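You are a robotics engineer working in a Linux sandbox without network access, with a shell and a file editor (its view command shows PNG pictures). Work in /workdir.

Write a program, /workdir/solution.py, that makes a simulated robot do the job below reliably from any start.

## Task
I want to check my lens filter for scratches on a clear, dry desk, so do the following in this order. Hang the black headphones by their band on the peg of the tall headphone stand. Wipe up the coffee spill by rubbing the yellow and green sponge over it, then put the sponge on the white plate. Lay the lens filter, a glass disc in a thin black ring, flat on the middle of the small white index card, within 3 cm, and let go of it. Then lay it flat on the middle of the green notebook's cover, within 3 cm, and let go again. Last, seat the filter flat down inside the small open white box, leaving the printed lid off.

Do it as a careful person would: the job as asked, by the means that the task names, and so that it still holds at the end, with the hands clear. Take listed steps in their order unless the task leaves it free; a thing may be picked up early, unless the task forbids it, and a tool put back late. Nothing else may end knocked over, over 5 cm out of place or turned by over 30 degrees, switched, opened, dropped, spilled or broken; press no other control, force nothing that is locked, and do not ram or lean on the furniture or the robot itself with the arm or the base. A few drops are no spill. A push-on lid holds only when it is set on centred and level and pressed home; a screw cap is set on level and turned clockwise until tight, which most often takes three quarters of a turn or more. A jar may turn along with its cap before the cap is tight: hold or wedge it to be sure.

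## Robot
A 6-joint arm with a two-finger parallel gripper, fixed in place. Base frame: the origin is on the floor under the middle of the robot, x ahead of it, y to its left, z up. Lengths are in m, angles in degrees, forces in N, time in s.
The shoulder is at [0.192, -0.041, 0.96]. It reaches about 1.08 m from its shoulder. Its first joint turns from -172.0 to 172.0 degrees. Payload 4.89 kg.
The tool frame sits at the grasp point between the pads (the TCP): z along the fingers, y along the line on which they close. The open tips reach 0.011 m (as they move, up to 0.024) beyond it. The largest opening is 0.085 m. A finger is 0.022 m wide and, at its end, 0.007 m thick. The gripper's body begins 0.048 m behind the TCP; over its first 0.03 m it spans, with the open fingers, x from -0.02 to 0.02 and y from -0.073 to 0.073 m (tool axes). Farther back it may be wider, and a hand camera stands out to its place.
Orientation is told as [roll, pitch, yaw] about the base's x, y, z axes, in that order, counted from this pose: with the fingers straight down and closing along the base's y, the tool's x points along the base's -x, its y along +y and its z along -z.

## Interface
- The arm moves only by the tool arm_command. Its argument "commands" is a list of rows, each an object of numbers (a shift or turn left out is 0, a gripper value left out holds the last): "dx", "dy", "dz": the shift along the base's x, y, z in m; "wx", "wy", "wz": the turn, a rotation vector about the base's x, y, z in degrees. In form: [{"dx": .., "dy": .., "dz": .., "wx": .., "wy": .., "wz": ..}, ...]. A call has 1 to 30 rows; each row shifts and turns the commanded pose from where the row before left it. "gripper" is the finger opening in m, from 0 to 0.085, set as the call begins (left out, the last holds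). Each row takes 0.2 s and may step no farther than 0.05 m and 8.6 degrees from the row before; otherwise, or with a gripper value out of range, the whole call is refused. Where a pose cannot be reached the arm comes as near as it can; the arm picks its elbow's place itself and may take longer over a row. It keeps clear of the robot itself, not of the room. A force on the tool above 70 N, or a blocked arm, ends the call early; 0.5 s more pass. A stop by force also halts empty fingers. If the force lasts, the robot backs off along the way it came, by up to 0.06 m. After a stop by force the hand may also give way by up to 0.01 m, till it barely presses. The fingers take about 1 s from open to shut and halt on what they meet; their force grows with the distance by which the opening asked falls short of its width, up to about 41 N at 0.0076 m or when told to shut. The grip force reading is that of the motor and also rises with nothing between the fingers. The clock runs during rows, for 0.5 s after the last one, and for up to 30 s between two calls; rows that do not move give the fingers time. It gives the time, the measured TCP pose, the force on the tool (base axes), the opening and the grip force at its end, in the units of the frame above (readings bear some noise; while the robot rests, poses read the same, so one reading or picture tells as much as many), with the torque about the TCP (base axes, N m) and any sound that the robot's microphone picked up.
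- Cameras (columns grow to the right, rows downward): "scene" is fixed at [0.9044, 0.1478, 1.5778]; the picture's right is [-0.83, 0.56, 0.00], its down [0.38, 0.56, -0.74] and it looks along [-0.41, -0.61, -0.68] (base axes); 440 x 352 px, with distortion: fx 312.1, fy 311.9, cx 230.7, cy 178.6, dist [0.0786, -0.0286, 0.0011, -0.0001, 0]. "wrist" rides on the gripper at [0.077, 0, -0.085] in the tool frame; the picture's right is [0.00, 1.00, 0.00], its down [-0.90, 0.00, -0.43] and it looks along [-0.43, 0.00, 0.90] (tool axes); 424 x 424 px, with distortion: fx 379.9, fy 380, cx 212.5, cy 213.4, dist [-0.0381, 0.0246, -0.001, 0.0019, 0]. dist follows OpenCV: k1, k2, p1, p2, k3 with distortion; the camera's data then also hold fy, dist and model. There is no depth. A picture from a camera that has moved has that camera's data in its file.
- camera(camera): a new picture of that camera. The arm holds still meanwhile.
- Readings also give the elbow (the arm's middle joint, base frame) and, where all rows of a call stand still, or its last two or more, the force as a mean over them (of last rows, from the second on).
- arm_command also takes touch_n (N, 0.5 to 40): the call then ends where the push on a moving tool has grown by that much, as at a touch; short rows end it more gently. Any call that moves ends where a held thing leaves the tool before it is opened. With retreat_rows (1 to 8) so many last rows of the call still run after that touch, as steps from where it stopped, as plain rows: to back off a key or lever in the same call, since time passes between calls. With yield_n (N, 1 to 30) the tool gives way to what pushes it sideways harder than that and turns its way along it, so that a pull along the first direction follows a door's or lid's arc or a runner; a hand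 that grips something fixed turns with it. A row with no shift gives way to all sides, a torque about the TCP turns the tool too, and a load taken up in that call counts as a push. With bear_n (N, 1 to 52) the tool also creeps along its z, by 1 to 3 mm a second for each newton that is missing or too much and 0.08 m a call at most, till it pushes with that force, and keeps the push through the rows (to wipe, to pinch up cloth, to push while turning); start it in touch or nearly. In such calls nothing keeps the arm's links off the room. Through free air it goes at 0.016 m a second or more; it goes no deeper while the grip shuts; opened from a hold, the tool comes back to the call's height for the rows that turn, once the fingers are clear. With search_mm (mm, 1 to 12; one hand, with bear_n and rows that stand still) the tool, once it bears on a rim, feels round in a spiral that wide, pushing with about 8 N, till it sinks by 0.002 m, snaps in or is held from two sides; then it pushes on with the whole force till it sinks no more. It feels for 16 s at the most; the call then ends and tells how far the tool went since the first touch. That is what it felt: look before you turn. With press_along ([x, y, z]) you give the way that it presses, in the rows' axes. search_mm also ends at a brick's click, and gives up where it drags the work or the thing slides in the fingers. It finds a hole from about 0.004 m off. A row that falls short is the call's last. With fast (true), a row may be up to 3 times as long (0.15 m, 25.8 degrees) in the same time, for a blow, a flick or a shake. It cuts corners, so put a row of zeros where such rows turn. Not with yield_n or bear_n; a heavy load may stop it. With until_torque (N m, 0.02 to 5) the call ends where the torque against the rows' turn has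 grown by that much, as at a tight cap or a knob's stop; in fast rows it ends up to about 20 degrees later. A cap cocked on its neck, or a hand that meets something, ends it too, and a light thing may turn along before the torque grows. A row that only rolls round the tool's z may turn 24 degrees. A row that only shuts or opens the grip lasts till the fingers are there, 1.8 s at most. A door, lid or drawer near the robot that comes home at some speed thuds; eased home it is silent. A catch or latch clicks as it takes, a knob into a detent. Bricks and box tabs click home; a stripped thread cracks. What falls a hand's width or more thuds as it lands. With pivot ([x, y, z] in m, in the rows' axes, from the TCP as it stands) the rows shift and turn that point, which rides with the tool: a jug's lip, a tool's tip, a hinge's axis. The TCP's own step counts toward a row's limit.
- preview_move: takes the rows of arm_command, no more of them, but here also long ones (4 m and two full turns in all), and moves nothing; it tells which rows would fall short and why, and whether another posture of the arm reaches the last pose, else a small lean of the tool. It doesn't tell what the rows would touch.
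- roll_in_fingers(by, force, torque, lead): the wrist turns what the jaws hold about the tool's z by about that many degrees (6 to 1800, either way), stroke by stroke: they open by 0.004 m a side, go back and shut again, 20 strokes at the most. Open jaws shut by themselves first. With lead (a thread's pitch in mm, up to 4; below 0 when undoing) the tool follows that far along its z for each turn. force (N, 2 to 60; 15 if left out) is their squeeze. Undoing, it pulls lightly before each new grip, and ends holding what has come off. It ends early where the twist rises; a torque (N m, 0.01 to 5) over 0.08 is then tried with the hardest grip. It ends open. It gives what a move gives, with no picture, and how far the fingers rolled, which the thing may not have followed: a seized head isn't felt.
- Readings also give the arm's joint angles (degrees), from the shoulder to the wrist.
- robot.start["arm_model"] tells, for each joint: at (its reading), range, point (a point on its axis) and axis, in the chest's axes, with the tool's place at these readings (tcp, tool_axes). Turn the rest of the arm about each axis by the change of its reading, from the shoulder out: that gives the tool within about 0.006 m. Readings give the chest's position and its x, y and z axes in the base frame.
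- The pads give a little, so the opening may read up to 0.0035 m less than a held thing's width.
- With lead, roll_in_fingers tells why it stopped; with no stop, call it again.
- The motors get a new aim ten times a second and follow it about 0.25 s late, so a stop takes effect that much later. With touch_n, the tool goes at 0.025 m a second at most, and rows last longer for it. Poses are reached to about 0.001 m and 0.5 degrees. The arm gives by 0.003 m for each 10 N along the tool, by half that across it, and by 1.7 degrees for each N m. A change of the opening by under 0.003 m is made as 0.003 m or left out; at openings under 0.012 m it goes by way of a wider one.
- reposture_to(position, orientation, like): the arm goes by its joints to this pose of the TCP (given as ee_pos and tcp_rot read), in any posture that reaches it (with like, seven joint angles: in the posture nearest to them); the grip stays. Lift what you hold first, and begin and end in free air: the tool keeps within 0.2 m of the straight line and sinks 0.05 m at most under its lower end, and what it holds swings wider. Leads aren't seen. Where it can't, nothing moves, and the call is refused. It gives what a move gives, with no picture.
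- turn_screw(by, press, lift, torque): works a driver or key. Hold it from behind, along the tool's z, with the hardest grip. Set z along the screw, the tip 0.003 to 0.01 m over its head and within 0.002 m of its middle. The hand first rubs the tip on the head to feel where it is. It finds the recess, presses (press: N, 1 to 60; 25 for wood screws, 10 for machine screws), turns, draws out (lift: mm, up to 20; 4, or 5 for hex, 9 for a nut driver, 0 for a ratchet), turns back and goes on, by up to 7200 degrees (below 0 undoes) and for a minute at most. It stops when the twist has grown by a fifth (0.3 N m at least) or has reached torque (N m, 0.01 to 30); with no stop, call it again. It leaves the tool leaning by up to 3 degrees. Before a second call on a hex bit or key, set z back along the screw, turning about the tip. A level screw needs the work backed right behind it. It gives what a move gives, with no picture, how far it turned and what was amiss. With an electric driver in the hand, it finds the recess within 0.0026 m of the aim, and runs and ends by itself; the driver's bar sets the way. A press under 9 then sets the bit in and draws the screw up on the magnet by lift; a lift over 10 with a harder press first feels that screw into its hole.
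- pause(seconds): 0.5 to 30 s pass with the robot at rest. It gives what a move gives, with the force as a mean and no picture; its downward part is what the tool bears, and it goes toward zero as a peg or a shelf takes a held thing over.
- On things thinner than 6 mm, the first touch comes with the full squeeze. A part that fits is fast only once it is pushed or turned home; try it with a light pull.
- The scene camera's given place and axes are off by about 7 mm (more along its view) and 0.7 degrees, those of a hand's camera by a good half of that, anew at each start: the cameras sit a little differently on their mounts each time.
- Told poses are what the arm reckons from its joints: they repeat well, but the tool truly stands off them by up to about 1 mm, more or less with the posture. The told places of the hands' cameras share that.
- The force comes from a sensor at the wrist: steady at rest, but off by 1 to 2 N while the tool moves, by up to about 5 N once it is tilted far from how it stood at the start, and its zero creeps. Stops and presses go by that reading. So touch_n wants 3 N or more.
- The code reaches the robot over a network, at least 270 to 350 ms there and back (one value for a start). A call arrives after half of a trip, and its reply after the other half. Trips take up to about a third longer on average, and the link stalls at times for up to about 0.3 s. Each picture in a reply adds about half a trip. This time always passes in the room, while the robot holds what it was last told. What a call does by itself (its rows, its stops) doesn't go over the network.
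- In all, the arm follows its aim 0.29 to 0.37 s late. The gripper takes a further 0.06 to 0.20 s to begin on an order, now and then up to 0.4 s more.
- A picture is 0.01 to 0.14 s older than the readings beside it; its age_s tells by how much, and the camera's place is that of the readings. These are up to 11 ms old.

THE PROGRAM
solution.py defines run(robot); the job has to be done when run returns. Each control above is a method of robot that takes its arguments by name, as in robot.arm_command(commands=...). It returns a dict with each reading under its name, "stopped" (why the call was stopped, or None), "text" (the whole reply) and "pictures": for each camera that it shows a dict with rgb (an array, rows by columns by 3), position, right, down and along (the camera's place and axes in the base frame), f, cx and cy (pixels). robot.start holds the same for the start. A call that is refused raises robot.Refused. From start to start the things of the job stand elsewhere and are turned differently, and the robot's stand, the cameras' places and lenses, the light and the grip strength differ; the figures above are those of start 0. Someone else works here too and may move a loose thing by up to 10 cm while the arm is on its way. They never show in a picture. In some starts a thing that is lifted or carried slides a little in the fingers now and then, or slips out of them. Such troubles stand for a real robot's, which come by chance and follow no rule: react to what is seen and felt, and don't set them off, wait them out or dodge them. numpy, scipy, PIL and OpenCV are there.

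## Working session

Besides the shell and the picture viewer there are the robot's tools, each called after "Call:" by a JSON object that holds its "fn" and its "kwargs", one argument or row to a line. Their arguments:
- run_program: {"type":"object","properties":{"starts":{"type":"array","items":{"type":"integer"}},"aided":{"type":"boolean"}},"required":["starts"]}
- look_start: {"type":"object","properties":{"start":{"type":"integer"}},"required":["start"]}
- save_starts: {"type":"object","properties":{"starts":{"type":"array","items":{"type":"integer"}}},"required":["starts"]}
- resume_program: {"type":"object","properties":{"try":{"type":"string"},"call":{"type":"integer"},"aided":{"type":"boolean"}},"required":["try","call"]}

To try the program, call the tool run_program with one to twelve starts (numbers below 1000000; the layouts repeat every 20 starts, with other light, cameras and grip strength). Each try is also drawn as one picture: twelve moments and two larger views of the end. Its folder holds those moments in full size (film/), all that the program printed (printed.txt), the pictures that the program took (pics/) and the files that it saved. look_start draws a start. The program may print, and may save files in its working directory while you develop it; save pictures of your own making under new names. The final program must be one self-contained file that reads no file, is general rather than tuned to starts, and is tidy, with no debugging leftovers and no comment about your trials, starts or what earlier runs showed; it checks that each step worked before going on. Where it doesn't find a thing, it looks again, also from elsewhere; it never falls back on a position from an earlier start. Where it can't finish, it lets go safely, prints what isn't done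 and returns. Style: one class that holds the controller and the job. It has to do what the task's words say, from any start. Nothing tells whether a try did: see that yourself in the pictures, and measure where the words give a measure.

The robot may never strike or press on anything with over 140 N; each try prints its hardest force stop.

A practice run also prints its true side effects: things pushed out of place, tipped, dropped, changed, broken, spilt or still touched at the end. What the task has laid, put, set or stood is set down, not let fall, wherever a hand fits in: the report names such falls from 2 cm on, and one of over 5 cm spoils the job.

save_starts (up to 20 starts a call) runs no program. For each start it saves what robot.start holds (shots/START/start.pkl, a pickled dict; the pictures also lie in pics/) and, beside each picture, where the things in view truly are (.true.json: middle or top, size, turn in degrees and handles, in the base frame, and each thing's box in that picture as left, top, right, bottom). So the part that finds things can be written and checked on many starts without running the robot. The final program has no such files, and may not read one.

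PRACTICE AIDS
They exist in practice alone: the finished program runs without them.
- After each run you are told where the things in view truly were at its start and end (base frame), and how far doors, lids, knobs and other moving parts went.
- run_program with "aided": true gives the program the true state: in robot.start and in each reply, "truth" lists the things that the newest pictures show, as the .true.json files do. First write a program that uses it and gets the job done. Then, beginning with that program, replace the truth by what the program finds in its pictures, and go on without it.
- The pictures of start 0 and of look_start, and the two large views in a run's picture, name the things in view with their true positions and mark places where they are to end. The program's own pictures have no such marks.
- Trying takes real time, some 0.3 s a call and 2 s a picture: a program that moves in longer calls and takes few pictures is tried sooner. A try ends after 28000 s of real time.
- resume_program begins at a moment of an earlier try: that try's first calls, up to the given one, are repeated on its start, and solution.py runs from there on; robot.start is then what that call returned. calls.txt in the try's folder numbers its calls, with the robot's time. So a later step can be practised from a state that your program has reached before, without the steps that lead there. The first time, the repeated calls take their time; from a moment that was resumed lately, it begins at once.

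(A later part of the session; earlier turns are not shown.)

```bash
cd /workdir; cat src/50_hand.py src/60_head.py
```

```text
    # ------------------------------------------------------------------ picking up and setting down

    @staticmethod
    def leaning(forward, lean):
        """Tool axes with the camera on the forward side, the hand leaning that way by so many degrees."""
        a = np.radians(lean)[..., None]
        return axes_from(-UP * np.cos(a) - forward * np.sin(a), forward)

    def line_up(self, name, plan):
        """Hovers over a grasp of the thing, planning anew till a look finds it where it was."""
        for _ in range(6):
            grasp = plan()
            if grasp is None:
                return None
            hover = backed(compose(self.things[name], grasp.own), grasp.hover)
            moved = self.notice(name, [self.photograph()]) if self.travel(hover, gripper=OPEN) else None
            if moved is None:
                self.find(name)
            elif moved < 0.01:
                return grasp
        raise RuntimeError(f"the hand could not be lined up with the {name}")

    def close_on(self, name, squeeze, widths):
        """Shuts the fingers; tells whether they hold something of the expected width."""
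        self.grip(squeeze)
        if widths[0] < self.gap < widths[1] and self.reply["gripper_force"] > 3:
            self.held, self.hold, self.held_gap = name, compose(inverse(self.pose), self.things[name]), self.gap
        return self.held == name

    def take(self, name, grasp, opening, squeeze, widths, lift):
        """Grips the thing that the hand hovers over and lifts it; tells whether it came along."""
        goal = compose(self.things[name], grasp.own)
        self.grip(opening)
        if self.follow([backed(goal, 0.07)]) and self.follow([goal], 0.01, touch_n=7):
            if self.close_on(name, squeeze, widths):
                self.shift(lift * UP, 0.01)
        if not self.held:
            self.grip(opening)
            self.follow([backed(goal, grasp.hover)], 0.015)
        return self.held == name

    def load_is_lost(self):
        """Tells whether the load has just left the fingers; it is then taken to lie under them."""
        if not self.held or (self.reply["gripper_force"] > 2 and self.gap > self.held_gap / 2):
            return False
        self.things[self.held] = self.at_rest(self.held, compose(self.pose, self.hold))
        self.held = None
        return True

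    def lower(self, most, touch=3.0):
        """Sinks till something bears the hand or its load; tells whether that happened."""
        self.shift(-most * UP, 0.004, touch_n=touch)
        return "force" in (self.reply["stopped"] or "")

    def let_go(self, opening):
        if self.held:
            self.things[self.held] = compose(self.pose, self.hold)
        self.held = None
        self.grip(opening)

    def put_back(self):
        """Sets the load, if there is one, down where it was picked up."""
        if self.held and self.travel(raised(compose(self.things[self.held], inverse(self.hold)), 0.05)):
            self.lower(0.07, 4.0)
            self.lay_down(self.gap + 0.025)

    def lay_down(self, opening):
        """Lets go of a load that rests on a level surface, and draws the hand back."""
        name = self.held
        self.let_go(opening)
        if name:
            self.things[name] = self.at_rest(name, self.things[name])
        self.shift(-0.1 * self.axes[:, 2], 0.012)

    def check_hold(self, view):
        """Measures how the load sits between the fingers; gives the share of its outline that is borne out."""
        bare = Record(**{**vars(view), "load": [], "maps": {}})
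        centre, axes = inverse(self.hold)
        shifts = [[*way, 0, 0, 0] for way in (axes * [0.001, 0.0003, 0.001]).T]
        turns = [[*np.cross(centre, np.radians(way)), *way] for way in (axes * [0.2, 1.0, 0.4]).T]
        fit = self.fit(SHAPES[self.held], [bare], compose(self.pose, self.hold), np.array(shifts + turns), stiffness=3.0)
        if fit.support > 0.3:
            self.hold = compose(inverse(self.pose), fit.pose)
        return fit.support

    # ------------------------------------------------------------------ headphones

    def hang_poses(self, grasps, tilt, swing):
        """The tool's poses with the headphones on the peg, just over it and in front of it, and on leaving."""
        upright = np.array([[0.0, 0.0, -1.0], [0.0, 1.0, 0.0], [1.0, 0.0, 0.0]])
        crown = np.array([-0.004, 0.0, PEG_HEIGHT + PEG_RADIUS]), turn(UP * swing) @ turn([0, tilt, 0]) @ upright
        on = compose(compose(compose(self.things["stand"], crown), inverse(CROWN)), grasps)
        over = raised(on, 0.028)
        return Record(on=on, over=over, front=(over[0] - 0.09 * self.things["stand"][1][:, 0], over[1]),
                      leaving=[backed(on, 0.045), raised(backed(on, 0.115), 0.035)])

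    def best_hangs(self, grasps):
        """For each grasp the cost of its best way of hanging, with that way's tilt and swing."""
        ways, costs = np.transpose(grid([2, 7, 12, 17], [0, -10, 10])), []
        for tilt, swing in ways:
            poses = self.hang_poses(grasps, tilt, swing)
            by_stand, elsewhere = [np.min([self.clearance(*pose, gap=BAND_OPENING, skip=skip)
                                           for pose in (poses.on, poses.over, poses.front, *poses.leaving)], axis=0)
                                   for skip in (["headphones"], ["headphones", "stand"])]
            cost = (tilt ** 2 + swing ** 2) / 300 + 60 * np.maximum(0.015 - by_stand, 0) + 40 * np.maximum(0.04 - elsewhere, 0)
            costs.append(np.where((by_stand > 0.004) & (elsewhere > 0.018), cost, np.inf))
        return np.min(costs, axis=0), ways[np.argmin(costs, axis=0)]

    def band_grasps(self):
        """Grasps of the padded band, in the lying headphones' frame, from which they can be hung."""
        angle, lean = grid([-46, -38, 40, 48, 56], np.arange(-24, 41, 8))
        middle, along = band_point(angle)
        axes = self.leaning(unit(level(along)) * -np.sign(angle)[:, None], lean)
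        places = middle - axes[..., 2] * np.maximum(0.006, 0.036 - middle[:, 2])[:, None]
        balls = self.hand_balls(BAND_OPENING)
        centres = places[:, None] + balls[:, :3] @ axes.transpose(0, 2, 1)
        past_cups = np.min(distances(centres, CUP_SKIN, 0.1) - balls[:, 3], axis=1)
        costs, ways = self.best_hangs((places, axes))
        costs += (lean / 40) ** 2 + 50 * np.maximum(0.03 - past_cups, 0)
        usable = np.isfinite(costs) & (past_cups > 0.008)
        return Record(own=(places[usable], axes[usable]), costs=costs[usable], ways=ways[usable])

    def room_to_take(self, lying, grasps, opening, lift):
        """The room for each of the grasps (columns) with the headphones lying in each of the poses (rows)."""
        poses = compose((lying[0][:, None], lying[1][:, None]), grasps)
        room = [self.clearance(*pose, gap=gap, skip=["headphones"])
                for pose, gap in ((poses, opening), (backed(poses, 0.1), OPEN), (raised(poses, lift), opening))]
        return np.min(room, axis=0).reshape(poses[0].shape[:2])

    def band_costs(self, grasps, lying):
        """What each grasp (columns) costs when the headphones lie in each of the poses (rows)."""
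        room = self.room_to_take(lying, grasps.own, BAND_OPENING, 0.06)
        joints = self.posture(*compose((lying[0][:, None], lying[1][:, None]), grasps.own)).joints
        hanging = self.posture(*self.hang_poses(grasps.own, 6, 0).on).joints
        costs = (grasps.costs + 50 * np.maximum(0.03 - room, 0) + np.maximum(30 - joints[..., 2], 0) / 30
                 + ((hanging[:, 5] - joints[..., 5]) / 200) ** 2)
        return np.where(room > 0.008, costs, np.inf)

    def way_to_peg(self, start, front, load):
        """Waypoints that raise the headphones upright at once and bring them to the peg from above.

        That lifts their lead over the things on the desk instead of dragging it through them.
        """
        rise, share, draw_in, facing = grid([1.0, 0.5, 0.0], [0.0, 0.15, 0.3, 0.5], np.arange(0, 0.25, 0.04), [0, 1])
        for i in np.argsort(draw_in + 0.3 * share - 0.3 * rise):
            top = front[0] + CARRY_RISE * rise[i] * (UP - 0.3 * self.things["stand"][1][:, 0]), front[1]
            place = level(start[0] + share[i] * (top[0] - start[0])) + UP * top[0][2]
            swing = facing[i] * (bearing(place - self.shoulder) - bearing(top[0] - self.shoulder))
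            via = place - draw_in[i] * unit(level(place - self.shoulder)), turn(UP * swing) @ top[1]
            if self.clearance(*via, 0.015, load, ["headphones"])[0] > 0.02:
                leeway, room = self.leeway([start, via, top, front], 0.015, load, ["headphones"])
                if leeway > -0.01 and room.min() > 0:
                    return [via, top]
        return None

    def plan_band_grasp(self):
        grasps, lying = self.band_grasps(), self.things["headphones"]
        costs = self.band_costs(grasps, zip_poses([lying]))[0]
        for i in [i for i in np.argsort(costs) if np.isfinite(costs[i])][:6]:
            own = picked(grasps.own, i)
            if self.way_to_peg(raised(compose(lying, own), 0.06), self.hang_poses(own, *grasps.ways[i]).front,
                               self.load_balls("headphones", inverse(own))):
                return Record(own=own, hover=0.1, hang=grasps.ways[i])
        return None

    def plan_moving(self):
        """A grasp of an ear cup, and a free place close by where the band lies well for the hand."""
        lying = self.things["headphones"]
        cup, side, lean = grid([0, 1], [-1, 1], np.arange(-30, 31, 10))
        cups = CUPS[cup.astype(int)]
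        axes = self.leaning(heading(cups[:, 3]) * side[:, None], lean)
        own = cups[:, :3] - 0.018 * axes[..., 2], axes
        x, y, angle = grid(np.arange(-0.15, 0.16, 0.025), np.arange(-0.15, 0.16, 0.025), np.arange(-160, 161, 20))
        goals = lying[0] + np.c_[x, y, 0 * x], turn(angle[:, None] * UP) @ lying[1]
        footprint = thinned(level(SHAPES["headphones"].skin), 0.015)
        spots = level(goals[0][:, None] + footprint @ goals[1].transpose(0, 2, 1))
        free = distances(spots, level(self.obstacle_points(["headphones"])), 0.03).min(axis=1)
        effort = 50 * (0.03 - free) + 4 * np.hypot(x, y) + np.abs(angle) / 200
        usable = (free > 0.008) & (inside_by(self.desk_outline, spots).min(axis=1) > 0.03)
        goals, effort = picked(goals, usable), effort[usable]
        room = np.minimum(*[self.room_to_take(pose, own, CUP_OPENING, 0.035) for pose in (zip_poses([lying]), goals)])
        costs = effort + self.band_costs(self.band_grasps(), goals).min(axis=1, initial=np.inf)
        costs = np.where(room > 0.015, costs[:, None] + (lean / 30) ** 2 + 50 * np.maximum(0.04 - room, 0), np.inf)
        for best in np.argsort(costs, axis=None)[:min(200, np.isfinite(costs).sum())]:
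            goal, grasp = [picked(poses, i) for poses, i in zip((goals, own), np.unravel_index(best, costs.shape))]
            ends = [raised(compose(pose, grasp), 0.035) for pose in (lying, goal)]
            last_joint = self.posture(*zip_poses(ends)).joints[:, 5]
            load = self.load_balls("headphones", inverse(grasp))
            if (abs(last_joint[1] - last_joint[0]) < 185
                    and self.clearance(*self.through(ends, 0.015, 5.0), 0.045, load, ["headphones"]).min() > 0.004):
                return Record(own=grasp, hover=0.11, goal=goal)
        return None

    def move_headphones(self):
        """Lifts the headphones by a cup and lays them where the hand can get at their band."""
        grasp = self.line_up("headphones", self.plan_moving)
        if grasp is None:
            raise RuntimeError("the headphones lie where the hand cannot take them")
        if self.take("headphones", grasp, CUP_OPENING, 0.0, (0.028, 0.055), 0.035):
            self.follow([raised(compose(grasp.goal, grasp.own), 0.035)], 0.015, 4.0)
            if self.held:
                self.lower(0.045, 6.0)
            self.lay_down(CUP_OPENING)
        self.find("headphones")

    def face_peg(self, hang):
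        """Carries the headphones to the front of the peg; tells whether it is seen where it was."""
        front = self.hang_poses(inverse(self.hold), *hang).front
        way = self.way_to_peg(self.pose, front, self.load_balls())
        if not (way and self.follow(way, 0.025, 5.0) and self.follow([front], 0.01, touch_n=6)):
            return False
        self.check_hold(self.photograph())
        lip = self.fit(LIP, [self.photograph()], self.things["stand"], ON_DESK[:2] * [[0.3], [1.0]], stiffness=1.0)
        if lip.support > LIP.least:
            self.things["stand"] = lip.pose
        return lip.support > LIP.least

    def put_on_peg(self, hang):
        """Passes the held band over the peg, lowers it till the peg bears it, and lets go."""
        for _ in range(3):
            poses = self.hang_poses(inverse(self.hold), *hang)
            if self.follow([poses.front], 0.01, 3.0) and self.follow([poses.over], 0.01, touch_n=5):
                if self.lower(0.045) and self.held and abs(self.place[2] - poses.on[0][2]) < 0.016:
                    self.let_go(BAND_OPENING)
                    self.follow(poses.leaving, 0.015)
                    return True
                self.follow([poses.over], 0.01)
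            self.follow([poses.front], 0.01)
            if not self.held:
                break
            self.check_hold(self.photograph())
        return False

    def hang_on_peg(self):
        """Whether a look at the stand shows the headphones hanging there."""
        stand = self.things["stand"]
        crown = placed(stand, [0.0, 0.0, PEG_HEIGHT + PEG_RADIUS])
        view = self.photograph()
        centre, axes = inverse(self.things["headphones"])[0] + crown @ self.things["headphones"][1], np.eye(3)
        shifts = [[*way, 0, 0, 0] for way in 0.001 * axes]
        turns = [[*np.cross(centre, np.radians(way)), *way] for way in axes]
        fit = self.fit(SHAPES["headphones"], [view], self.things["headphones"], np.array(shifts + turns),
                       (0.02, 0.012, 0.012, 0.008, 0.005, 0.003), stiffness=1.0)
        self.things["headphones"] = fit.pose
        return fit.support > 0.3 and np.linalg.norm(placed(fit.pose, CROWN[0]) - crown) < 0.035

    def hang_headphones(self):
        for _ in range(5):
            grasp = self.line_up("headphones", self.plan_band_grasp)
            if grasp is None:
                self.move_headphones()
                continue
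            if self.take("headphones", grasp, BAND_OPENING, 0.0, (0.008, 0.024), 0.06):
                self.check_hold(self.photograph())
                if self.face_peg(grasp.hang) and self.put_on_peg(grasp.hang) and self.hang_on_peg():
                    return
                self.put_back()
                self.find("stand", 0.4)
            self.find("headphones")
        raise RuntimeError("the headphones would not go onto the peg")
```

```bash
cd /workdir; cat src/70_wipe.py src/80_filter.py src/90_job.py; cat dev.py build.sh ed.py
```

```text
    # ------------------------------------------------------------------ sponge

    def find_spill(self, views):
        """The places that the coffee covers: the brownest broad patch on the desk."""
        places = self.lattice(level(self.shoulder) + UP * self.desk, 1.05, 0.004)
        brown, shown = self.bare_desk_map(views, "brown", places)
        inside = inside_by(self.desk_outline, places)
        excess = (brown - np.median(brown[shown & (inside > 0)])) * shown
        broad = cv2.blur(excess, (17, 17)) * (inside > 0)
        peak = np.unravel_index(broad.argmax(), broad.shape)
        if broad[peak] < 0.3:
            return None
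        wet = cv2.morphologyEx(np.uint8(cv2.blur(excess, (3, 3)) > 0.5 * broad[peak]), cv2.MORPH_OPEN, disc(5))
        labels = cv2.connectedComponents(wet * (np.linalg.norm(places - places[peak], axis=-1) < 0.14).astype(np.uint8))[1]
        return places[labels == np.bincount(labels[labels > 0]).argmax()]

    def coffee_left(self, spill):
        """The places in and about the spill that still look wet from two sides."""
        middle, views = spill.mean(axis=0), []
        for _ in range(2):
            views += filter(None, [self.look_at(middle, 0.36, views, slant=12.0, above_centre=16.0)])
        places = self.lattice(middle, 0.16, 0.002)
        brown, shown = self.bare_desk_map(views, "brown", places)
        near = distances(places, spill, 0.02) < 0.015
        if (shown & near).sum() < 0.7 * near.sum():
            raise RuntimeError("the wiped place cannot be seen")
        excess = cv2.blur((brown - np.median(brown[shown])) * shown, (3, 3))
        return places[cv2.morphologyEx(np.uint8(near & (excess > 0.33)), cv2.MORPH_OPEN, disc(3)) > 0]

    def pose_on_plate(self, grasp):
        """The best tool pose for setting the sponge on the plate with this grasp, and its cost."""
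        yaw, side, off = grid(np.arange(0, 360, 15), np.arange(0, 360, 60), [0.0, 0.012])
        middle = self.things["plate"][0] + UP * SURFACES["plate"][2]
        poses = compose((middle + heading(side) * off[:, None], turn(yaw[:, None] * UP)), grasp)
        room = np.min([self.clearance(*pose, gap=SPONGE_OPENING, skip=["plate", "sponge"])
                       for pose in (poses, raised(poses, 0.05), backed(poses, 0.1))], axis=0)
        costs = 40 * off + 60 * np.maximum(0.045 - room, 0) + np.abs(self.posture(*poses).joints[:, 5]) / 600
        costs[room < 0.018] = np.inf
        return picked(poses, costs.argmin()), costs.min()

    def plan_sponge_grasp(self):
        """A grasp across the sponge's width, leaning along its length if the plate cannot be reached else."""
        side, lean = grid([0, 180], np.arange(-30, 31, 10))
        own = UP * (0.024 + 0.00016 * np.abs(lean))[:, None], self.leaning(heading(side), lean)
        poses = compose(self.things["sponge"], own)
        room = np.min([self.clearance(*pose, gap=SPONGE_OPENING, skip=["sponge"])
                       for pose in (poses, backed(poses, 0.12))], axis=0)
        costs = ((lean / 25) ** 2 + 50 * np.maximum(0.02 - room, 0) + np.abs(self.posture(*poses).joints[:, 5]) / 400
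                 + [self.pose_on_plate(picked(own, i))[1] for i in range(len(lean))])
        costs[room < 0.001] = np.inf
        return Record(own=picked(own, costs.argmin()), hover=0.12) if np.isfinite(costs.min()) else None

    def take_sponge(self):
        for _ in range(5):
            if self.held:
                return
            grasp = self.line_up("sponge", self.plan_sponge_grasp)
            if grasp is None:
                raise RuntimeError("the sponge lies where the hand cannot take it")
            self.take("sponge", grasp, SPONGE_OPENING, 0.04, (0.0403, 0.05), 0.04)
        if not self.held:
            raise RuntimeError("the sponge would not stay in the hand")

    def plan_wiping(self, wet, margin, cell=0.002):
        """The tool's poses along loops, from the outside in, that rub the sponge over the wet places."""
        places = self.lattice(wet.mean(axis=0), 0.22, cell)
        blocked = distances(places, level(np.vstack([self.clutter, self.shoulder])), 0.02) < 0.012
        for name, pose in self.things.items():
            if name != "sponge":
                blocked |= inside_by(placed(pose, SHAPES[name].skin), places) > -margin
        spots = tuple(np.int32(np.round((wet - places[0, 0]) / cell))[:, [1, 0]].T)
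        best = None
        for yaw in np.arange(0.0, 360.0, 10.0):
            footprint = np.uint8(np.all(np.abs(self.lattice(0 * UP, 0.056, cell) @ turn(UP * yaw))[..., :2] < SPONGE_SIZE / 2, axis=-1))
            allowed = cv2.dilate(np.uint8(blocked), footprint) == 0
            missed = np.mean(cv2.dilate(np.uint8(allowed), footprint)[spots] == 0)
            nearest = places[allowed][cKDTree(places[allowed]).query(thinned(wet, 0.012))[1]]
            poses = compose((nearest, turn(UP * yaw)), inverse(self.hold))
            poses = poses[0], np.broadcast_to(poses[1], (len(nearest), 3, 3))
            room = self.clearance(*poses, skip=["notebook", "plate", "card"]).min()
            last_joint = self.posture(*poses).joints[:, 5].mean()
            cost = 60 * missed + 30 * max(0.03 - room, 0) + abs(last_joint - self.posture(*self.pose).joints[5]) / 500
            if room > 0.008 and (best is None or cost < best[0]):
                best = cost, yaw, allowed, nearest
        if best is None:
            raise RuntimeError("the sponge cannot be brought to the spill")
        _, yaw, allowed, nearest = best
        around = np.vstack([nearest + 0.008 * heading(side) for side in np.arange(0.0, 360.0, 45.0)])
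        labels = cv2.connectedComponents(np.uint8(allowed & (inside_by(around, places) > 0)))[1]
        depth = cv2.distanceTransform(np.uint8(labels == np.bincount(labels[labels > 0]).argmax()), cv2.DIST_L2, 5) * cell
        way = []
        for inset in np.arange(0.0, depth.max(), 0.022):
            contour = max(cv2.findContours(np.uint8(depth > inset), cv2.RETR_EXTERNAL, cv2.CHAIN_APPROX_NONE)[0], key=len)
            loop = places[tuple(cv2.approxPolyDP(contour, 1.0, True)[:, 0, ::-1].T)]
            loop = np.roll(loop, -np.linalg.norm(loop - (way[-1] if way else self.place), axis=1).argmin(), axis=0)
            way += [*loop, loop[0]]
        return [compose((place, turn(UP * yaw)), inverse(self.hold)) for place in way[::-1] + way[1:]]

    def rub(self, poses):
        """Presses the sponge on the desk and moves it through the poses."""
        if self.travel(raised(poses[0], 0.04)) and self.shift(-0.025 * UP) and self.lower(0.035) and self.held:
            if abs(self.place[2] - poses[0][0][2]) < 0.015:
                pressing = dict(bear_n=6.0, press_along=[0.0, 0.0, -1.0])
                self.command(np.zeros((3, 6)), **pressing)
                self.follow([(level(place) + UP * self.place[2], axes) for place, axes in poses], 0.012, **pressing)
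        self.shift(0.04 * UP, 0.01)

    def wipe_spill(self, spill):
        wet = spill
        for margin in (0.005, 0.004, 0.003, 0.002, 0.002):
            self.take_sponge()
            self.rub(self.plan_wiping(wet, margin))
            wet = self.coffee_left(spill)
            if len(wet) < 10:
                return
        raise RuntimeError("some coffee is left")

    def put_sponge_on_plate(self):
        for _ in range(5):
            self.find("plate", 0.36)
            self.take_sponge()
            pose, cost = self.pose_on_plate(inverse(self.hold))
            if not np.isfinite(cost):
                self.put_back()
            elif self.travel(raised(pose, 0.05)) and self.shift(-0.025 * UP) and self.lower(0.045) and self.held:
                self.lay_down(SPONGE_OPENING)
                self.find("plate", 0.36)
                self.find("sponge")
                if np.linalg.norm(level(self.things["sponge"][0] - self.things["plate"][0])) < 0.03:
                    return
        raise RuntimeError("the sponge would not stay on the plate")

    # ------------------------------------------------------------------ lens filter

    def middle_of(self, name):
        return self.things[name][0] + UP * SURFACES[name][2]

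    def lead_near(self, views, centre):
        """The places about a centre where the pictures show a long, dark cable."""
        places = self.lattice(centre + 0.002 * UP, 0.11, 0.001)
        dark, shown = self.desk_map(views[-1:], "dark", places)
        ridge = cv2.morphologyEx(np.where(shown, dark, dark.max()), cv2.MORPH_TOPHAT, disc(11))
        shown &= np.linalg.norm(level(places - self.things["filter"][0]), axis=-1) > 0.036
        strokes = cv2.morphologyEx(np.uint8(shown & (ridge > 0.5)), cv2.MORPH_OPEN, disc(3))
        _, labels, sizes, _ = cv2.connectedComponentsWithStats(strokes)
        return places[(labels > 0) & (np.hypot(sizes[:, 2], sizes[:, 3]) > 60)[labels]]

    def move_lead(self, name, lead):
        """Pinches the lead where it crosses a thing's middle, and lays it aside."""
        middle = self.middle_of(name)
        near = lead[np.linalg.norm(lead - lead[np.linalg.norm(lead - middle, axis=1).argmin()], axis=1) < 0.022]
        spot = level(near.mean(axis=0)) + UP * middle[2]
        along = np.linalg.svd(level(near - spot), full_matrices=False)[2][0]
        across = np.cross(UP, along) * np.sign(np.cross(UP, along) @ (middle - self.shoulder))
        facing, side, far, lean = grid([-1, 1], [1, -1], [0.1, 0.085, 0.07, 0.055], [0, 15, 30])
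        axes = self.leaning(along * facing[:, None], 0 * lean)
        pinches = spot - self.tip_length(LEAD_OPENING) * axes[..., 2], axes
        tips = spot + across * (side * far - across @ (spot - middle))[:, None] + UP * 0.012
        axes = turn(np.cross(across, UP) * lean[:, None]) @ axes
        ends = tips - self.tip_length(0.0) * axes[..., 2], axes
        room = np.min([self.clearance(*pose, gap=LEAD_OPENING, skip=[name, "card", "notebook"])
                       for pose in (pinches, ends, raised(ends, 0.02), backed(ends, 0.06))], axis=0)
        costs = ((side < 0) - 20 * far + lean / 60 + 50 * np.maximum(0.025 - room, 0)
                 + np.abs(self.posture(*pinches).joints[:, 5] - self.posture(*self.pose).joints[5]) / 600)
        best = np.where(room > 0.008, costs, np.inf).argmin()
        pinch, end = picked(pinches, best), picked(ends, best)
        if room[best] > 0.008 and self.travel(raised(pinch, 0.04), gripper=LEAD_OPENING) and self.shift(-0.028 * UP):
            if self.lower(0.018):
                self.shift(0.0018 * UP)
                self.grip(0.0)
                self.follow([raised(pinch, 0.025), raised(end, 0.015), end], 0.008, 3.0, touch_n=6)
                self.grip(0.018)
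            self.shift(-0.06 * self.axes[:, 2])

    def free_place_on(self, name):
        """A place for the filter near a thing's middle, and the lead near it, which is moved if in the way."""
        side, off = grid(np.arange(0, 360, 30), [0.0, 0.005, 0.01, 0.015, 0.02])
        for allowed in (0.006, 0.011, 0.011, 0.021):
            lead = self.lead_near(self.find(name, 0.3), self.middle_of(name))
            if name == "box" or not len(lead):
                return 0 * UP, lead
            offsets = heading(side) * off[:, None]
            free = distances(level(self.middle_of(name) + offsets), level(lead), 0.045)
            usable = (free > 0.036) & (off < allowed)
            if usable.any():
                return offsets[np.where(usable, off - 0.6 * free, np.inf).argmin()], lead
            self.move_lead(name, lead)
        raise RuntimeError(f"the headphones' lead lies across the {name}")

    def finger_costs(self, poses, rest, lead):
        """How ill the open fingers fit at these tool poses, round a filter that rests at that place."""
        base = self.surface_under(rest)
        room = np.min([self.clearance(*pose, gap=FILTER_OPENING, skip=["filter", base])
                       for pose in (poses, backed(poses, 0.11))], axis=0)
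        closing = poses[1][..., 1]
        tips = np.stack([rest + closing * out + np.cross(closing, UP) * side
                         for out in (-0.043, -0.032, 0.032, 0.043) for side in (-0.011, 0.0, 0.011)], axis=1)
        costs = 60 * np.maximum(0.015 - room, 0) + np.abs(self.posture(*poses).joints[:, 5] - self.posture(*self.pose).joints[5]) / 400
        if len(lead):
            costs += 400 * (0.012 - distances(level(tips), level(lead), 0.012).min(axis=1))
        if base:
            spare = np.min(SURFACES[base][:2] - np.abs(within(self.things[base], tips)[..., :2]), axis=(1, 2))
            costs += 500 * np.maximum(0.006 - spare, 0)
        if base == "box":
            costs += 100 * (closing @ self.things["box"][1][:, 1]) ** 2
        return np.where(room > 0.001, costs, np.inf)

    def plan_filter_grasp(self, lead):
        """The fingers' tips on either side of the filter, on the surface that it lies on."""
        yaw, lean = grid(np.arange(0, 360, 5), [0, -10, 10, -20, 20])
        axes = self.leaning(heading(yaw), lean)
        tips = UP * 0.011 * np.abs(np.sin(np.radians(lean)))[:, None]
        own = tips - self.tip_length(FILTER_OPENING) * axes[..., 2], axes
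        costs = self.finger_costs(compose(self.things["filter"], own), self.things["filter"][0], lead) + np.abs(lean) / 8
        return Record(own=picked(own, costs.argmin()), hover=0.11) if np.isfinite(costs.min()) else None

    def take_filter(self):
        """Feels for the surface beside the filter, grips its ring just above that, and lifts it."""
        lead = self.lead_near(self.find("filter", 0.26), self.things["filter"][0])
        grasp = self.line_up("filter", lambda: self.plan_filter_grasp(lead))
        if grasp is None:
            raise RuntimeError("the filter lies where the hand cannot take it")
        goal = compose(self.things["filter"], grasp.own)
        self.grip(FILTER_OPENING)
        if self.follow([backed(goal, 0.055)]) and self.follow([raised(goal, 0.012)], 0.01, touch_n=5):
            if self.lower(0.02) and self.place[2] < goal[0][2] + 0.0035:
                self.things["filter"] = raised(self.things["filter"], self.place[2] - goal[0][2])
                self.shift(0.0052 * UP)
                if self.close_on("filter", 0.055, (0.0563, 0.063)):
                    self.shift(0.045 * UP, 0.008)
        if not self.held:
            self.grip(FILTER_OPENING)
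            self.follow([backed(goal, grasp.hover)], 0.015)
        return bool(self.held)

    def pose_for_filter(self, place, lead):
        """The best tool pose for laying the held filter at a place, or None."""
        yaw = bearing(self.things["box"][1][:, 0]) + np.arange(0.0, 360.0, 2.0)
        poses = compose((place, turn(yaw[:, None] * UP)), inverse(self.hold))
        costs = self.finger_costs(poses, place, lead)
        return picked(poses, costs.argmin()) if np.isfinite(costs.min()) else None

    def lay_filter(self, name, offset, lead):
        """Carries the held filter low over the desk, and lets go when the thing bears it."""
        for _ in range(4):
            pose = self.held and self.pose_for_filter(self.middle_of(name) + offset, lead)
            if not pose or not self.travel(raised(pose, 0.05), skip=["notebook", "card"]):
                return False
            view = self.photograph()
            fit = self.fit(SHAPES[name], [view], self.things[name], stiffness=0.5)
            if fit.seen > 0.1 and fit.support < 0.6:
                self.find(name, 0.3)
                continue
            self.things[name] = fit.pose
            self.centre_hold(view)
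            pose = self.pose_for_filter(self.middle_of(name) + offset, lead)
            if pose and self.follow([raised(pose, 0.04)], 0.01) and self.follow([raised(pose, 0.01)], 0.006, touch_n=4):
                if self.lower(0.018) and self.held and abs(self.place[2] - pose[0][2]) < 0.005:
                    self.lay_down(0.067 if name == "box" else FILTER_OPENING)
                    return True
            self.shift(0.03 * UP, 0.008)
        return False

    def centre_hold(self, view):
        """Corrects the hold for a filter that has slid along the pads."""
        bare = Record(**{**vars(view), "load": [], "maps": {}})
        fit = self.fit(SHAPES["filter"], [bare], compose(self.pose, self.hold), ON_DESK[:2], stiffness=1.0)
        if fit.support > 0.6:
            self.hold = compose(inverse(self.pose), fit.pose)

    def move_filter(self, name):
        for _ in range(6):
            if not self.held:
                offset, lead = self.free_place_on(name)
            if (self.held or self.take_filter()) and self.lay_filter(name, offset, lead):
                if self.notice("filter", self.find(name, 0.3), 0.06) is None:
                    self.find("filter", 0.26)
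                if np.linalg.norm(level(self.things["filter"][0] - self.things[name][0])) < 0.024:
                    return
        raise RuntimeError(f"the filter would not stay at the middle of the {name}")

    # ------------------------------------------------------------------ the job

    def look_around(self):
        views = self.take_stock()
        self.spill = self.find_spill(views)
        if self.spill is None:
            self.spill = self.find_spill(views + self.survey(8.0))
        if self.spill is None:
            raise RuntimeError("no spill was seen")

    def clear_off(self):
        """Sets down what is held and lifts the hand clear of everything."""
        self.put_back()
        places, axes = self.place + np.outer([0.15, 0.1, 0.05], UP), self.axes
        for place in places:
            if self.travel((place, axes)):
                return

    def work(self):
        steps = [("look over the desk", self.look_around),
                 ("hang up the headphones", self.hang_headphones),
                 ("wipe up the spill", lambda: self.wipe_spill(self.spill)),
                 ("put the sponge on the plate", self.put_sponge_on_plate),
                 ("lay the filter on the card", lambda: self.move_filter("card")),
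                 ("lay the filter on the notebook", lambda: self.move_filter("notebook")),
                 ("seat the filter in the box", lambda: self.move_filter("box"))]
        for done, (_, step) in enumerate(steps):
            try:
                step()
            except (RuntimeError, self.robot.Refused) as trouble:
                print(f"Not done: {', '.join(name for name, _ in steps[done:])} ({trouble}).")
                self.clear_off()
                return
        print("All steps are done.")


def run(robot):
    DeskJob(robot).work()


# ---- practice-only hooks
import pickle as _pk, resource as _res, traceback as _tb, sys as _sys
_log = open('log.txt', 'w'); _views = open('views.pkl', 'wb'); _n = [0]; _LIMIT = [1e9]
def _say(*a):
    print(*a, file=_log, flush=True)
def _who():
    return '<'.join(f.name for f in _tb.extract_stack()[-3:-8:-1] if f.name not in ('follow', 'shift', '_w', '<listcomp>', 'look_from'))
_photo, _cmd, _notice, _search = DeskJob.photograph, DeskJob.command, DeskJob.notice, DeskJob.search
def _photograph(self):
    v = _photo(self); v.index = _n[0]; _n[0] += 1
    _pk.dump(dict(view=v, who=_who(), things=dict(self.things), held=self.held, hold=self.hold, desk=self.desk, err=self.mount_error,
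                  clutter=self.clutter, desk_outline=self.desk_outline, time=self.reply['time'], truth=_truth[0]), _views); _views.flush()
    _say('PIC', v.index, _who()); return v
def _command(self, rows, **o):
    if self.reply['time'] > _LIMIT[0]: raise RuntimeError('dev time limit')
    ok = _cmd(self, rows, **o); r = self.reply
    _say('%.1f' % r['time'], _who(), len(rows), o or '', 'p', np.round(self.place, 4), 'F', r['contact_force'], 'gap', r['finger_gap'], r['gripper_force'], 'q', np.int32(r['joint angles'])[[0, 1, 3, 4, 5, 6]],
         '' if ok else 'STOP ' + str(r['stopped']), [l for l in r['text'].split('\n') if 'reach' in l or 'sound' in l or 'heard' in l] or '')
    return ok
def _notice2(self, name, *a, **k):
    m = _notice(self, name, *a, **k); _say('  notice', name, None if m is None else round(float(m), 4), np.round(self.things[name][0], 4), round(float(bearing(self.things[name][1][:, 0])))); return m
def _search2(self, name, *a, **k):
    f = _search(self, name, *a, **k); _say('  search', name, f and (round(float(f.support), 2), round(float(f.seen), 2), np.round(f.pose[0], 3))); return f
DeskJob.photograph, DeskJob.command, DeskJob.notice, DeskJob.search = _photograph, _command, _notice2, _search2
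_truth = [None]; _init, _fit, _hold = DeskJob.__init__, DeskJob.fit, DeskJob.check_hold
class _Spy:
    def __init__(s, r): s._r = r
    def __getattr__(s, k): return getattr(s._r, k)
    def camera(s, **k):
        o = s._r.camera(**k); _truth[0] = o.get('truth'); return o
def _init2(self, robot): _init(self, _Spy(robot))
def _fit2(self, *a, **k):
    f = _fit(self, *a, **k); w = _sys._getframe(1).f_code.co_name
    if w not in ('search', '<genexpr>', 'notice'):
        _say('  fit', w, round(float(f.support), 2), round(float(f.seen), 2), 'shift', np.round(within(a[2], f.pose[0]) * 1000, 1), 'turn', np.round(turn_of(a[2][1].T @ f.pose[1]), 1))
    return f
DeskJob.__init__, DeskJob.fit = _init2, _fit2
#!/bin/bash
# usage: build.sh [devfile]  -> solution.py
cd /workdir; cat src/*.py > solution.py; [ -n "$1" ] && cat "$@" >> solution.py; python -m py_compile solution.py && wc -l solution.py
import glob
def sub(a,b,cnt=1):
    fs=[f for f in sorted(glob.glob('/workdir/src/*.py')) if a in open(f).read()]
    assert len(fs)==1,(len(fs),a[:80])
    s=open(fs[0]).read(); assert cnt is None or s.count(a)==cnt,(s.count(a),a[:80]); open(fs[0],'w').write(s.replace(a,b))
def method(name,new):
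    """replace a whole method (with its decorator kept) by new text"""
    import re
    fs=[f for f in sorted(glob.glob('/workdir/src/*.py')) if f'    def {name}(' in open(f).read()]; assert len(fs)==1,(name,fs)
    s=open(fs[0]).read(); i=s.index(f'\n    def {name}(')+1
    m=re.search(r'\n\n(    def |    @|    # ---|\ndef )',s[i:]); k=i+m.start()+1 if m else len(s)
    open(fs[0],'w').write(s[:i]+new.strip('\n')+'\n'+s[k:] if new.strip() else s[:i]+s[k+1:])
```

```bash
cd /workdir; ./build.sh dev.py
```

```text
1479 solution.py
```

Call:
{"fn": "run_program", "kwargs": {
  "starts": [1,2,7,10],
  "aided": true
}}

```text
start 1: the program ran to its end; ended at 415 s after 192 calls; force stops 0; side effects: none; picture: runs/014_start1/film.png
truly, at the start (base frame, m): headphones middle [0.29, -0.824, 0.802], turned -135.0 degrees; headphone stand top [0.775, -0.506, 1.036], turned -135.0 degrees; sponge middle [0.793, -0.045, 0.776]; side plate middle [0.854, -0.313, 0.77], turned -37.0 degrees; lens filter middle [0.31, -0.599, 0.763], turned -82.0 degrees; index card middle [0.495, -0.594, 0.761], turned -135.0 degrees; notebook middle [0.505, -0.336, 0.766], turned -62.0 degrees; lens box top [0.414, -0.523, 0.764], turned 132.0 degrees
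truly, at the end (base frame, m): headphones middle [0.758, -0.489, 0.94], turned -128.0 degrees; headphone stand top [0.775, -0.506, 1.036], turned -135.0 degrees; sponge middle [0.857, -0.314, 0.782]; side plate middle [0.854, -0.313, 0.77], turned -37.0 degrees; lens filter middle [0.415, -0.522, 0.767], turned 31.0 degrees; index card middle [0.495, -0.594, 0.761], turned -135.0 degrees; notebook middle [0.505, -0.336, 0.766], turned -62.0 degrees; lens box top [0.414, -0.523, 0.764], turned 132.0 degrees
truly, parts that move: microphone turns from -90 (shut) to 90 (open) degrees: -0 at the start, -0 to 0.9 on the way, 0.9 at the end; tab key slides from 0 (shut) to 4 (open) mm: -0 at the start, -0 to -0 on the way, -0 at the end; caps lock key slides from 0 (shut) to 4 (open) mm: -0 at the start, -0 to -0 on the way, -0 at the end; backspace key slides from 0 (shut) to 4 (open) mm: -0 at the start, -0 to -0 on the way, -0 at the end; monitor power button slides from 0 (shut) to 2 (open) mm: -0 at the start, -0 to -0 on the way, -0 at the end; shift key slides from 0 (shut) to 4 (open) mm: -0 at the start, -0 to -0 on the way, -0 at the end; function five key slides from 0 (shut) to 4 (open) mm: -0 at the start, -0 to -0 on the way, -0 at the end; function six key slides from 0 (shut) to 4 (open) mm: -0 at the start, -0 to -0 on the way, -0 at the end
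Not done: seat the filter in the box (the filter can no longer be seen).

start 2: the program ran to its end; ended at 409 s after 187 calls; force stops 0; side effects: none; picture: runs/014_start2/film.png
truly, at the start (base frame, m): headphones middle [0.113, -0.859, 0.802], turned -135.0 degrees; headphone stand top [0.598, -0.542, 1.036], turned -135.0 degrees; sponge middle [0.574, -0.137, 0.776]; side plate middle [0.672, -0.317, 0.77], turned -47.0 degrees; lens filter middle [0.017, -0.642, 0.763], turned 127.0 degrees; index card middle [0.276, -0.59, 0.761], turned 100.0 degrees; notebook middle [0.395, -0.391, 0.766], turned 72.0 degrees; lens box top [0.151, -0.472, 0.764], turned -158.0 degrees; filter box middle [0.151, -0.472, 0.775], turned -158.0 degrees
truly, at the end (base frame, m): headphones middle [0.585, -0.528, 0.94], turned -140.0 degrees; headphone stand top [0.598, -0.542, 1.036], turned -135.0 degrees; sponge middle [0.671, -0.319, 0.782]; side plate middle [0.672, -0.317, 0.77], turned -47.0 degrees; lens filter middle [0.151, -0.472, 0.767], turned 171.0 degrees; index card middle [0.276, -0.59, 0.761], turned 100.0 degrees; notebook middle [0.395, -0.391, 0.766], turned 72.0 degrees; lens box top [0.151, -0.472, 0.764], turned -158.0 degrees
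truly, parts that move: shift key slides from 0 (shut) to 4 (open) mm: -0 at the start, -0 to -0 on the way, -0 at the end; space key slides from 0 (shut) to 4 (open) mm: -0 at the start, -0 to -0 on the way, -0 at the end; curved monitor turns from -8 (shut) to 14 (open) degrees: -0 at the start, -0 to -0 on the way, -0 at the end; function five key slides from 0 (shut) to 4 (open) mm: -0 at the start, -0 to -0 on the way, -0 at the end; function four key slides from 0 (shut) to 4 (open) mm: -0 at the start, -0 to -0 on the way, -0 at the end; function six key slides from 0 (shut) to 4 (open) mm: -0 at the start, -0 to -0 on the way, -0 at the end; function three key slides from 0 (shut) to 4 (open) mm: -0 at the start, -0 to -0 on the way, -0 at the end; function seven key slides from 0 (shut) to 4 (open) mm: -0 at the start, -0 to -0 on the way, -0 at the end
Not done: seat the filter in the box (the filter can no longer be seen).

start 7: the program ran to its end; ended at 303 s after 133 calls; force stops 0; side effects: none; picture: runs/014_start7/film.png
truly, at the start (base frame, m): headphones middle [0.184, -0.859, 0.802], turned -135.0 degrees; headphone stand top [0.669, -0.542, 1.036], turned -135.0 degrees; sponge middle [0.639, -0.054, 0.776]; side plate middle [0.782, -0.383, 0.77], turned 130.0 degrees; lens filter middle [0.155, -0.602, 0.763], turned -43.0 degrees; index card middle [0.369, -0.642, 0.761], turned 119.0 degrees; notebook middle [0.504, -0.45, 0.766], turned -61.0 degrees; lens box top [0.291, -0.495, 0.764], turned -51.0 degrees; filter box middle [0.291, -0.495, 0.775], turned -51.0 degrees; headphone stand middle [0.672, -0.544, 0.901], turned -135.0 degrees
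truly, at the end (base frame, m): headphones middle [0.652, -0.524, 0.94], turned -136.0 degrees; headphone stand top [0.669, -0.542, 1.036], turned -135.0 degrees; sponge middle [0.781, -0.386, 0.782]; side plate middle [0.782, -0.383, 0.77], turned 130.0 degrees; lens filter middle [0.155, -0.602, 0.763], turned -43.0 degrees; index card middle [0.369, -0.642, 0.761], turned 118.0 degrees; notebook middle [0.504, -0.45, 0.766], turned -61.0 degrees; lens box top [0.291, -0.495, 0.764], turned -51.0 degrees; filter box middle [0.291, -0.495, 0.775], turned -51.0 degrees
truly, parts that move: two key slides from 0 (shut) to 4 (open) mm: -0 at the start, -0 to -0 on the way, -0 at the end; one key slides from 0 (shut) to 4 (open) mm: -0 at the start, -0 to -0 on the way, -0 at the end; q key slides from 0 (shut) to 4 (open) mm: -0 at the start, -0 to -0 on the way, -0 at the end; tab key slides from 0 (shut) to 4 (open) mm: -0 at the start, -0 to -0 on the way, -0 at the end; caps lock key slides from 0 (shut) to 4 (open) mm: -0 at the start, -0 to -0 on the way, -0 at the end; function four key slides from 0 (shut) to 4 (open) mm: -0 at the start, -0 to -0 on the way, -0 at the end; function five key slides from 0 (shut) to 4 (open) mm: -0 at the start, -0 to -0 on the way, -0 at the end; function three key slides from 0 (shut) to 4 (open) mm: -0 at the start, -0 to -0 on the way, -0 at the end
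Not done: lay the filter on the card, lay the filter on the notebook, seat the filter in the box (the hand could not be lined up with the filter).

start 10: the program ran to its end; ended at 392 s after 176 calls; force stops 0; side effects: none; picture: runs/014_start10/film.png
truly, at the start (base frame, m): headphones middle [0.149, -0.753, 0.802], turned -135.0 degrees; headphone stand top [0.634, -0.435, 1.036], turned -135.0 degrees; sponge middle [0.688, 0.062, 0.776]; side plate middle [0.717, -0.212, 0.77], turned 142.0 degrees; lens filter middle [0.069, -0.486, 0.763], turned -66.0 degrees; index card middle [0.292, -0.534, 0.761], turned -167.0 degrees; notebook middle [0.408, -0.282, 0.766], turned -164.0 degrees; lens box top [0.192, -0.383, 0.764], turned 101.0 degrees
truly, at the end (base frame, m): headphones middle [0.617, -0.418, 0.94], turned -139.0 degrees; headphone stand top [0.634, -0.435, 1.036], turned -135.0 degrees; sponge middle [0.72, -0.213, 0.782]; side plate middle [0.717, -0.212, 0.77], turned 142.0 degrees; lens filter middle [0.193, -0.383, 0.767], turned -119.0 degrees; index card middle [0.292, -0.534, 0.761], turned -167.0 degrees; notebook middle [0.408, -0.282, 0.766], turned -164.0 degrees; lens box top [0.192, -0.383, 0.764], turned 101.0 degrees; microphone middle [-0.304, -0.62, 1.199], turned to -0.0 degrees (shut -90.0, open 90.0)
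truly, parts that move: microphone turns from -90 (shut) to 90 (open) degrees: -0 at the start, -0 to -0 on the way, -0 at the end; backtick key slides from 0 (shut) to 4 (open) mm: -0 at the start, -0 to -0 on the way, -0 at the end; escape key slides from 0 (shut) to 4 (open) mm: -0 at the start, -0 to -0 on the way, -0 at the end; tab key slides from 0 (shut) to 4 (open) mm: -0 at the start, -0 to -0 on the way, -0 at the end; caps lock key slides from 0 (shut) to 4 (open) mm: -0 at the start, -0 to -0 on the way, -0 at the end; control key slides from 0 (shut) to 4 (open) mm: -0 at the start, -0 to -0 on the way, -0 at the end; one key slides from 0 (shut) to 4 (open) mm: -0 at the start, -0 to -0 on the way, -0 at the end; curved monitor turns from -8 (shut) to 14 (open) degrees: -0 at the start, -0 to -0 on the way, -0 at the end
Not done: seat the filter in the box (the filter can no longer be seen).
```

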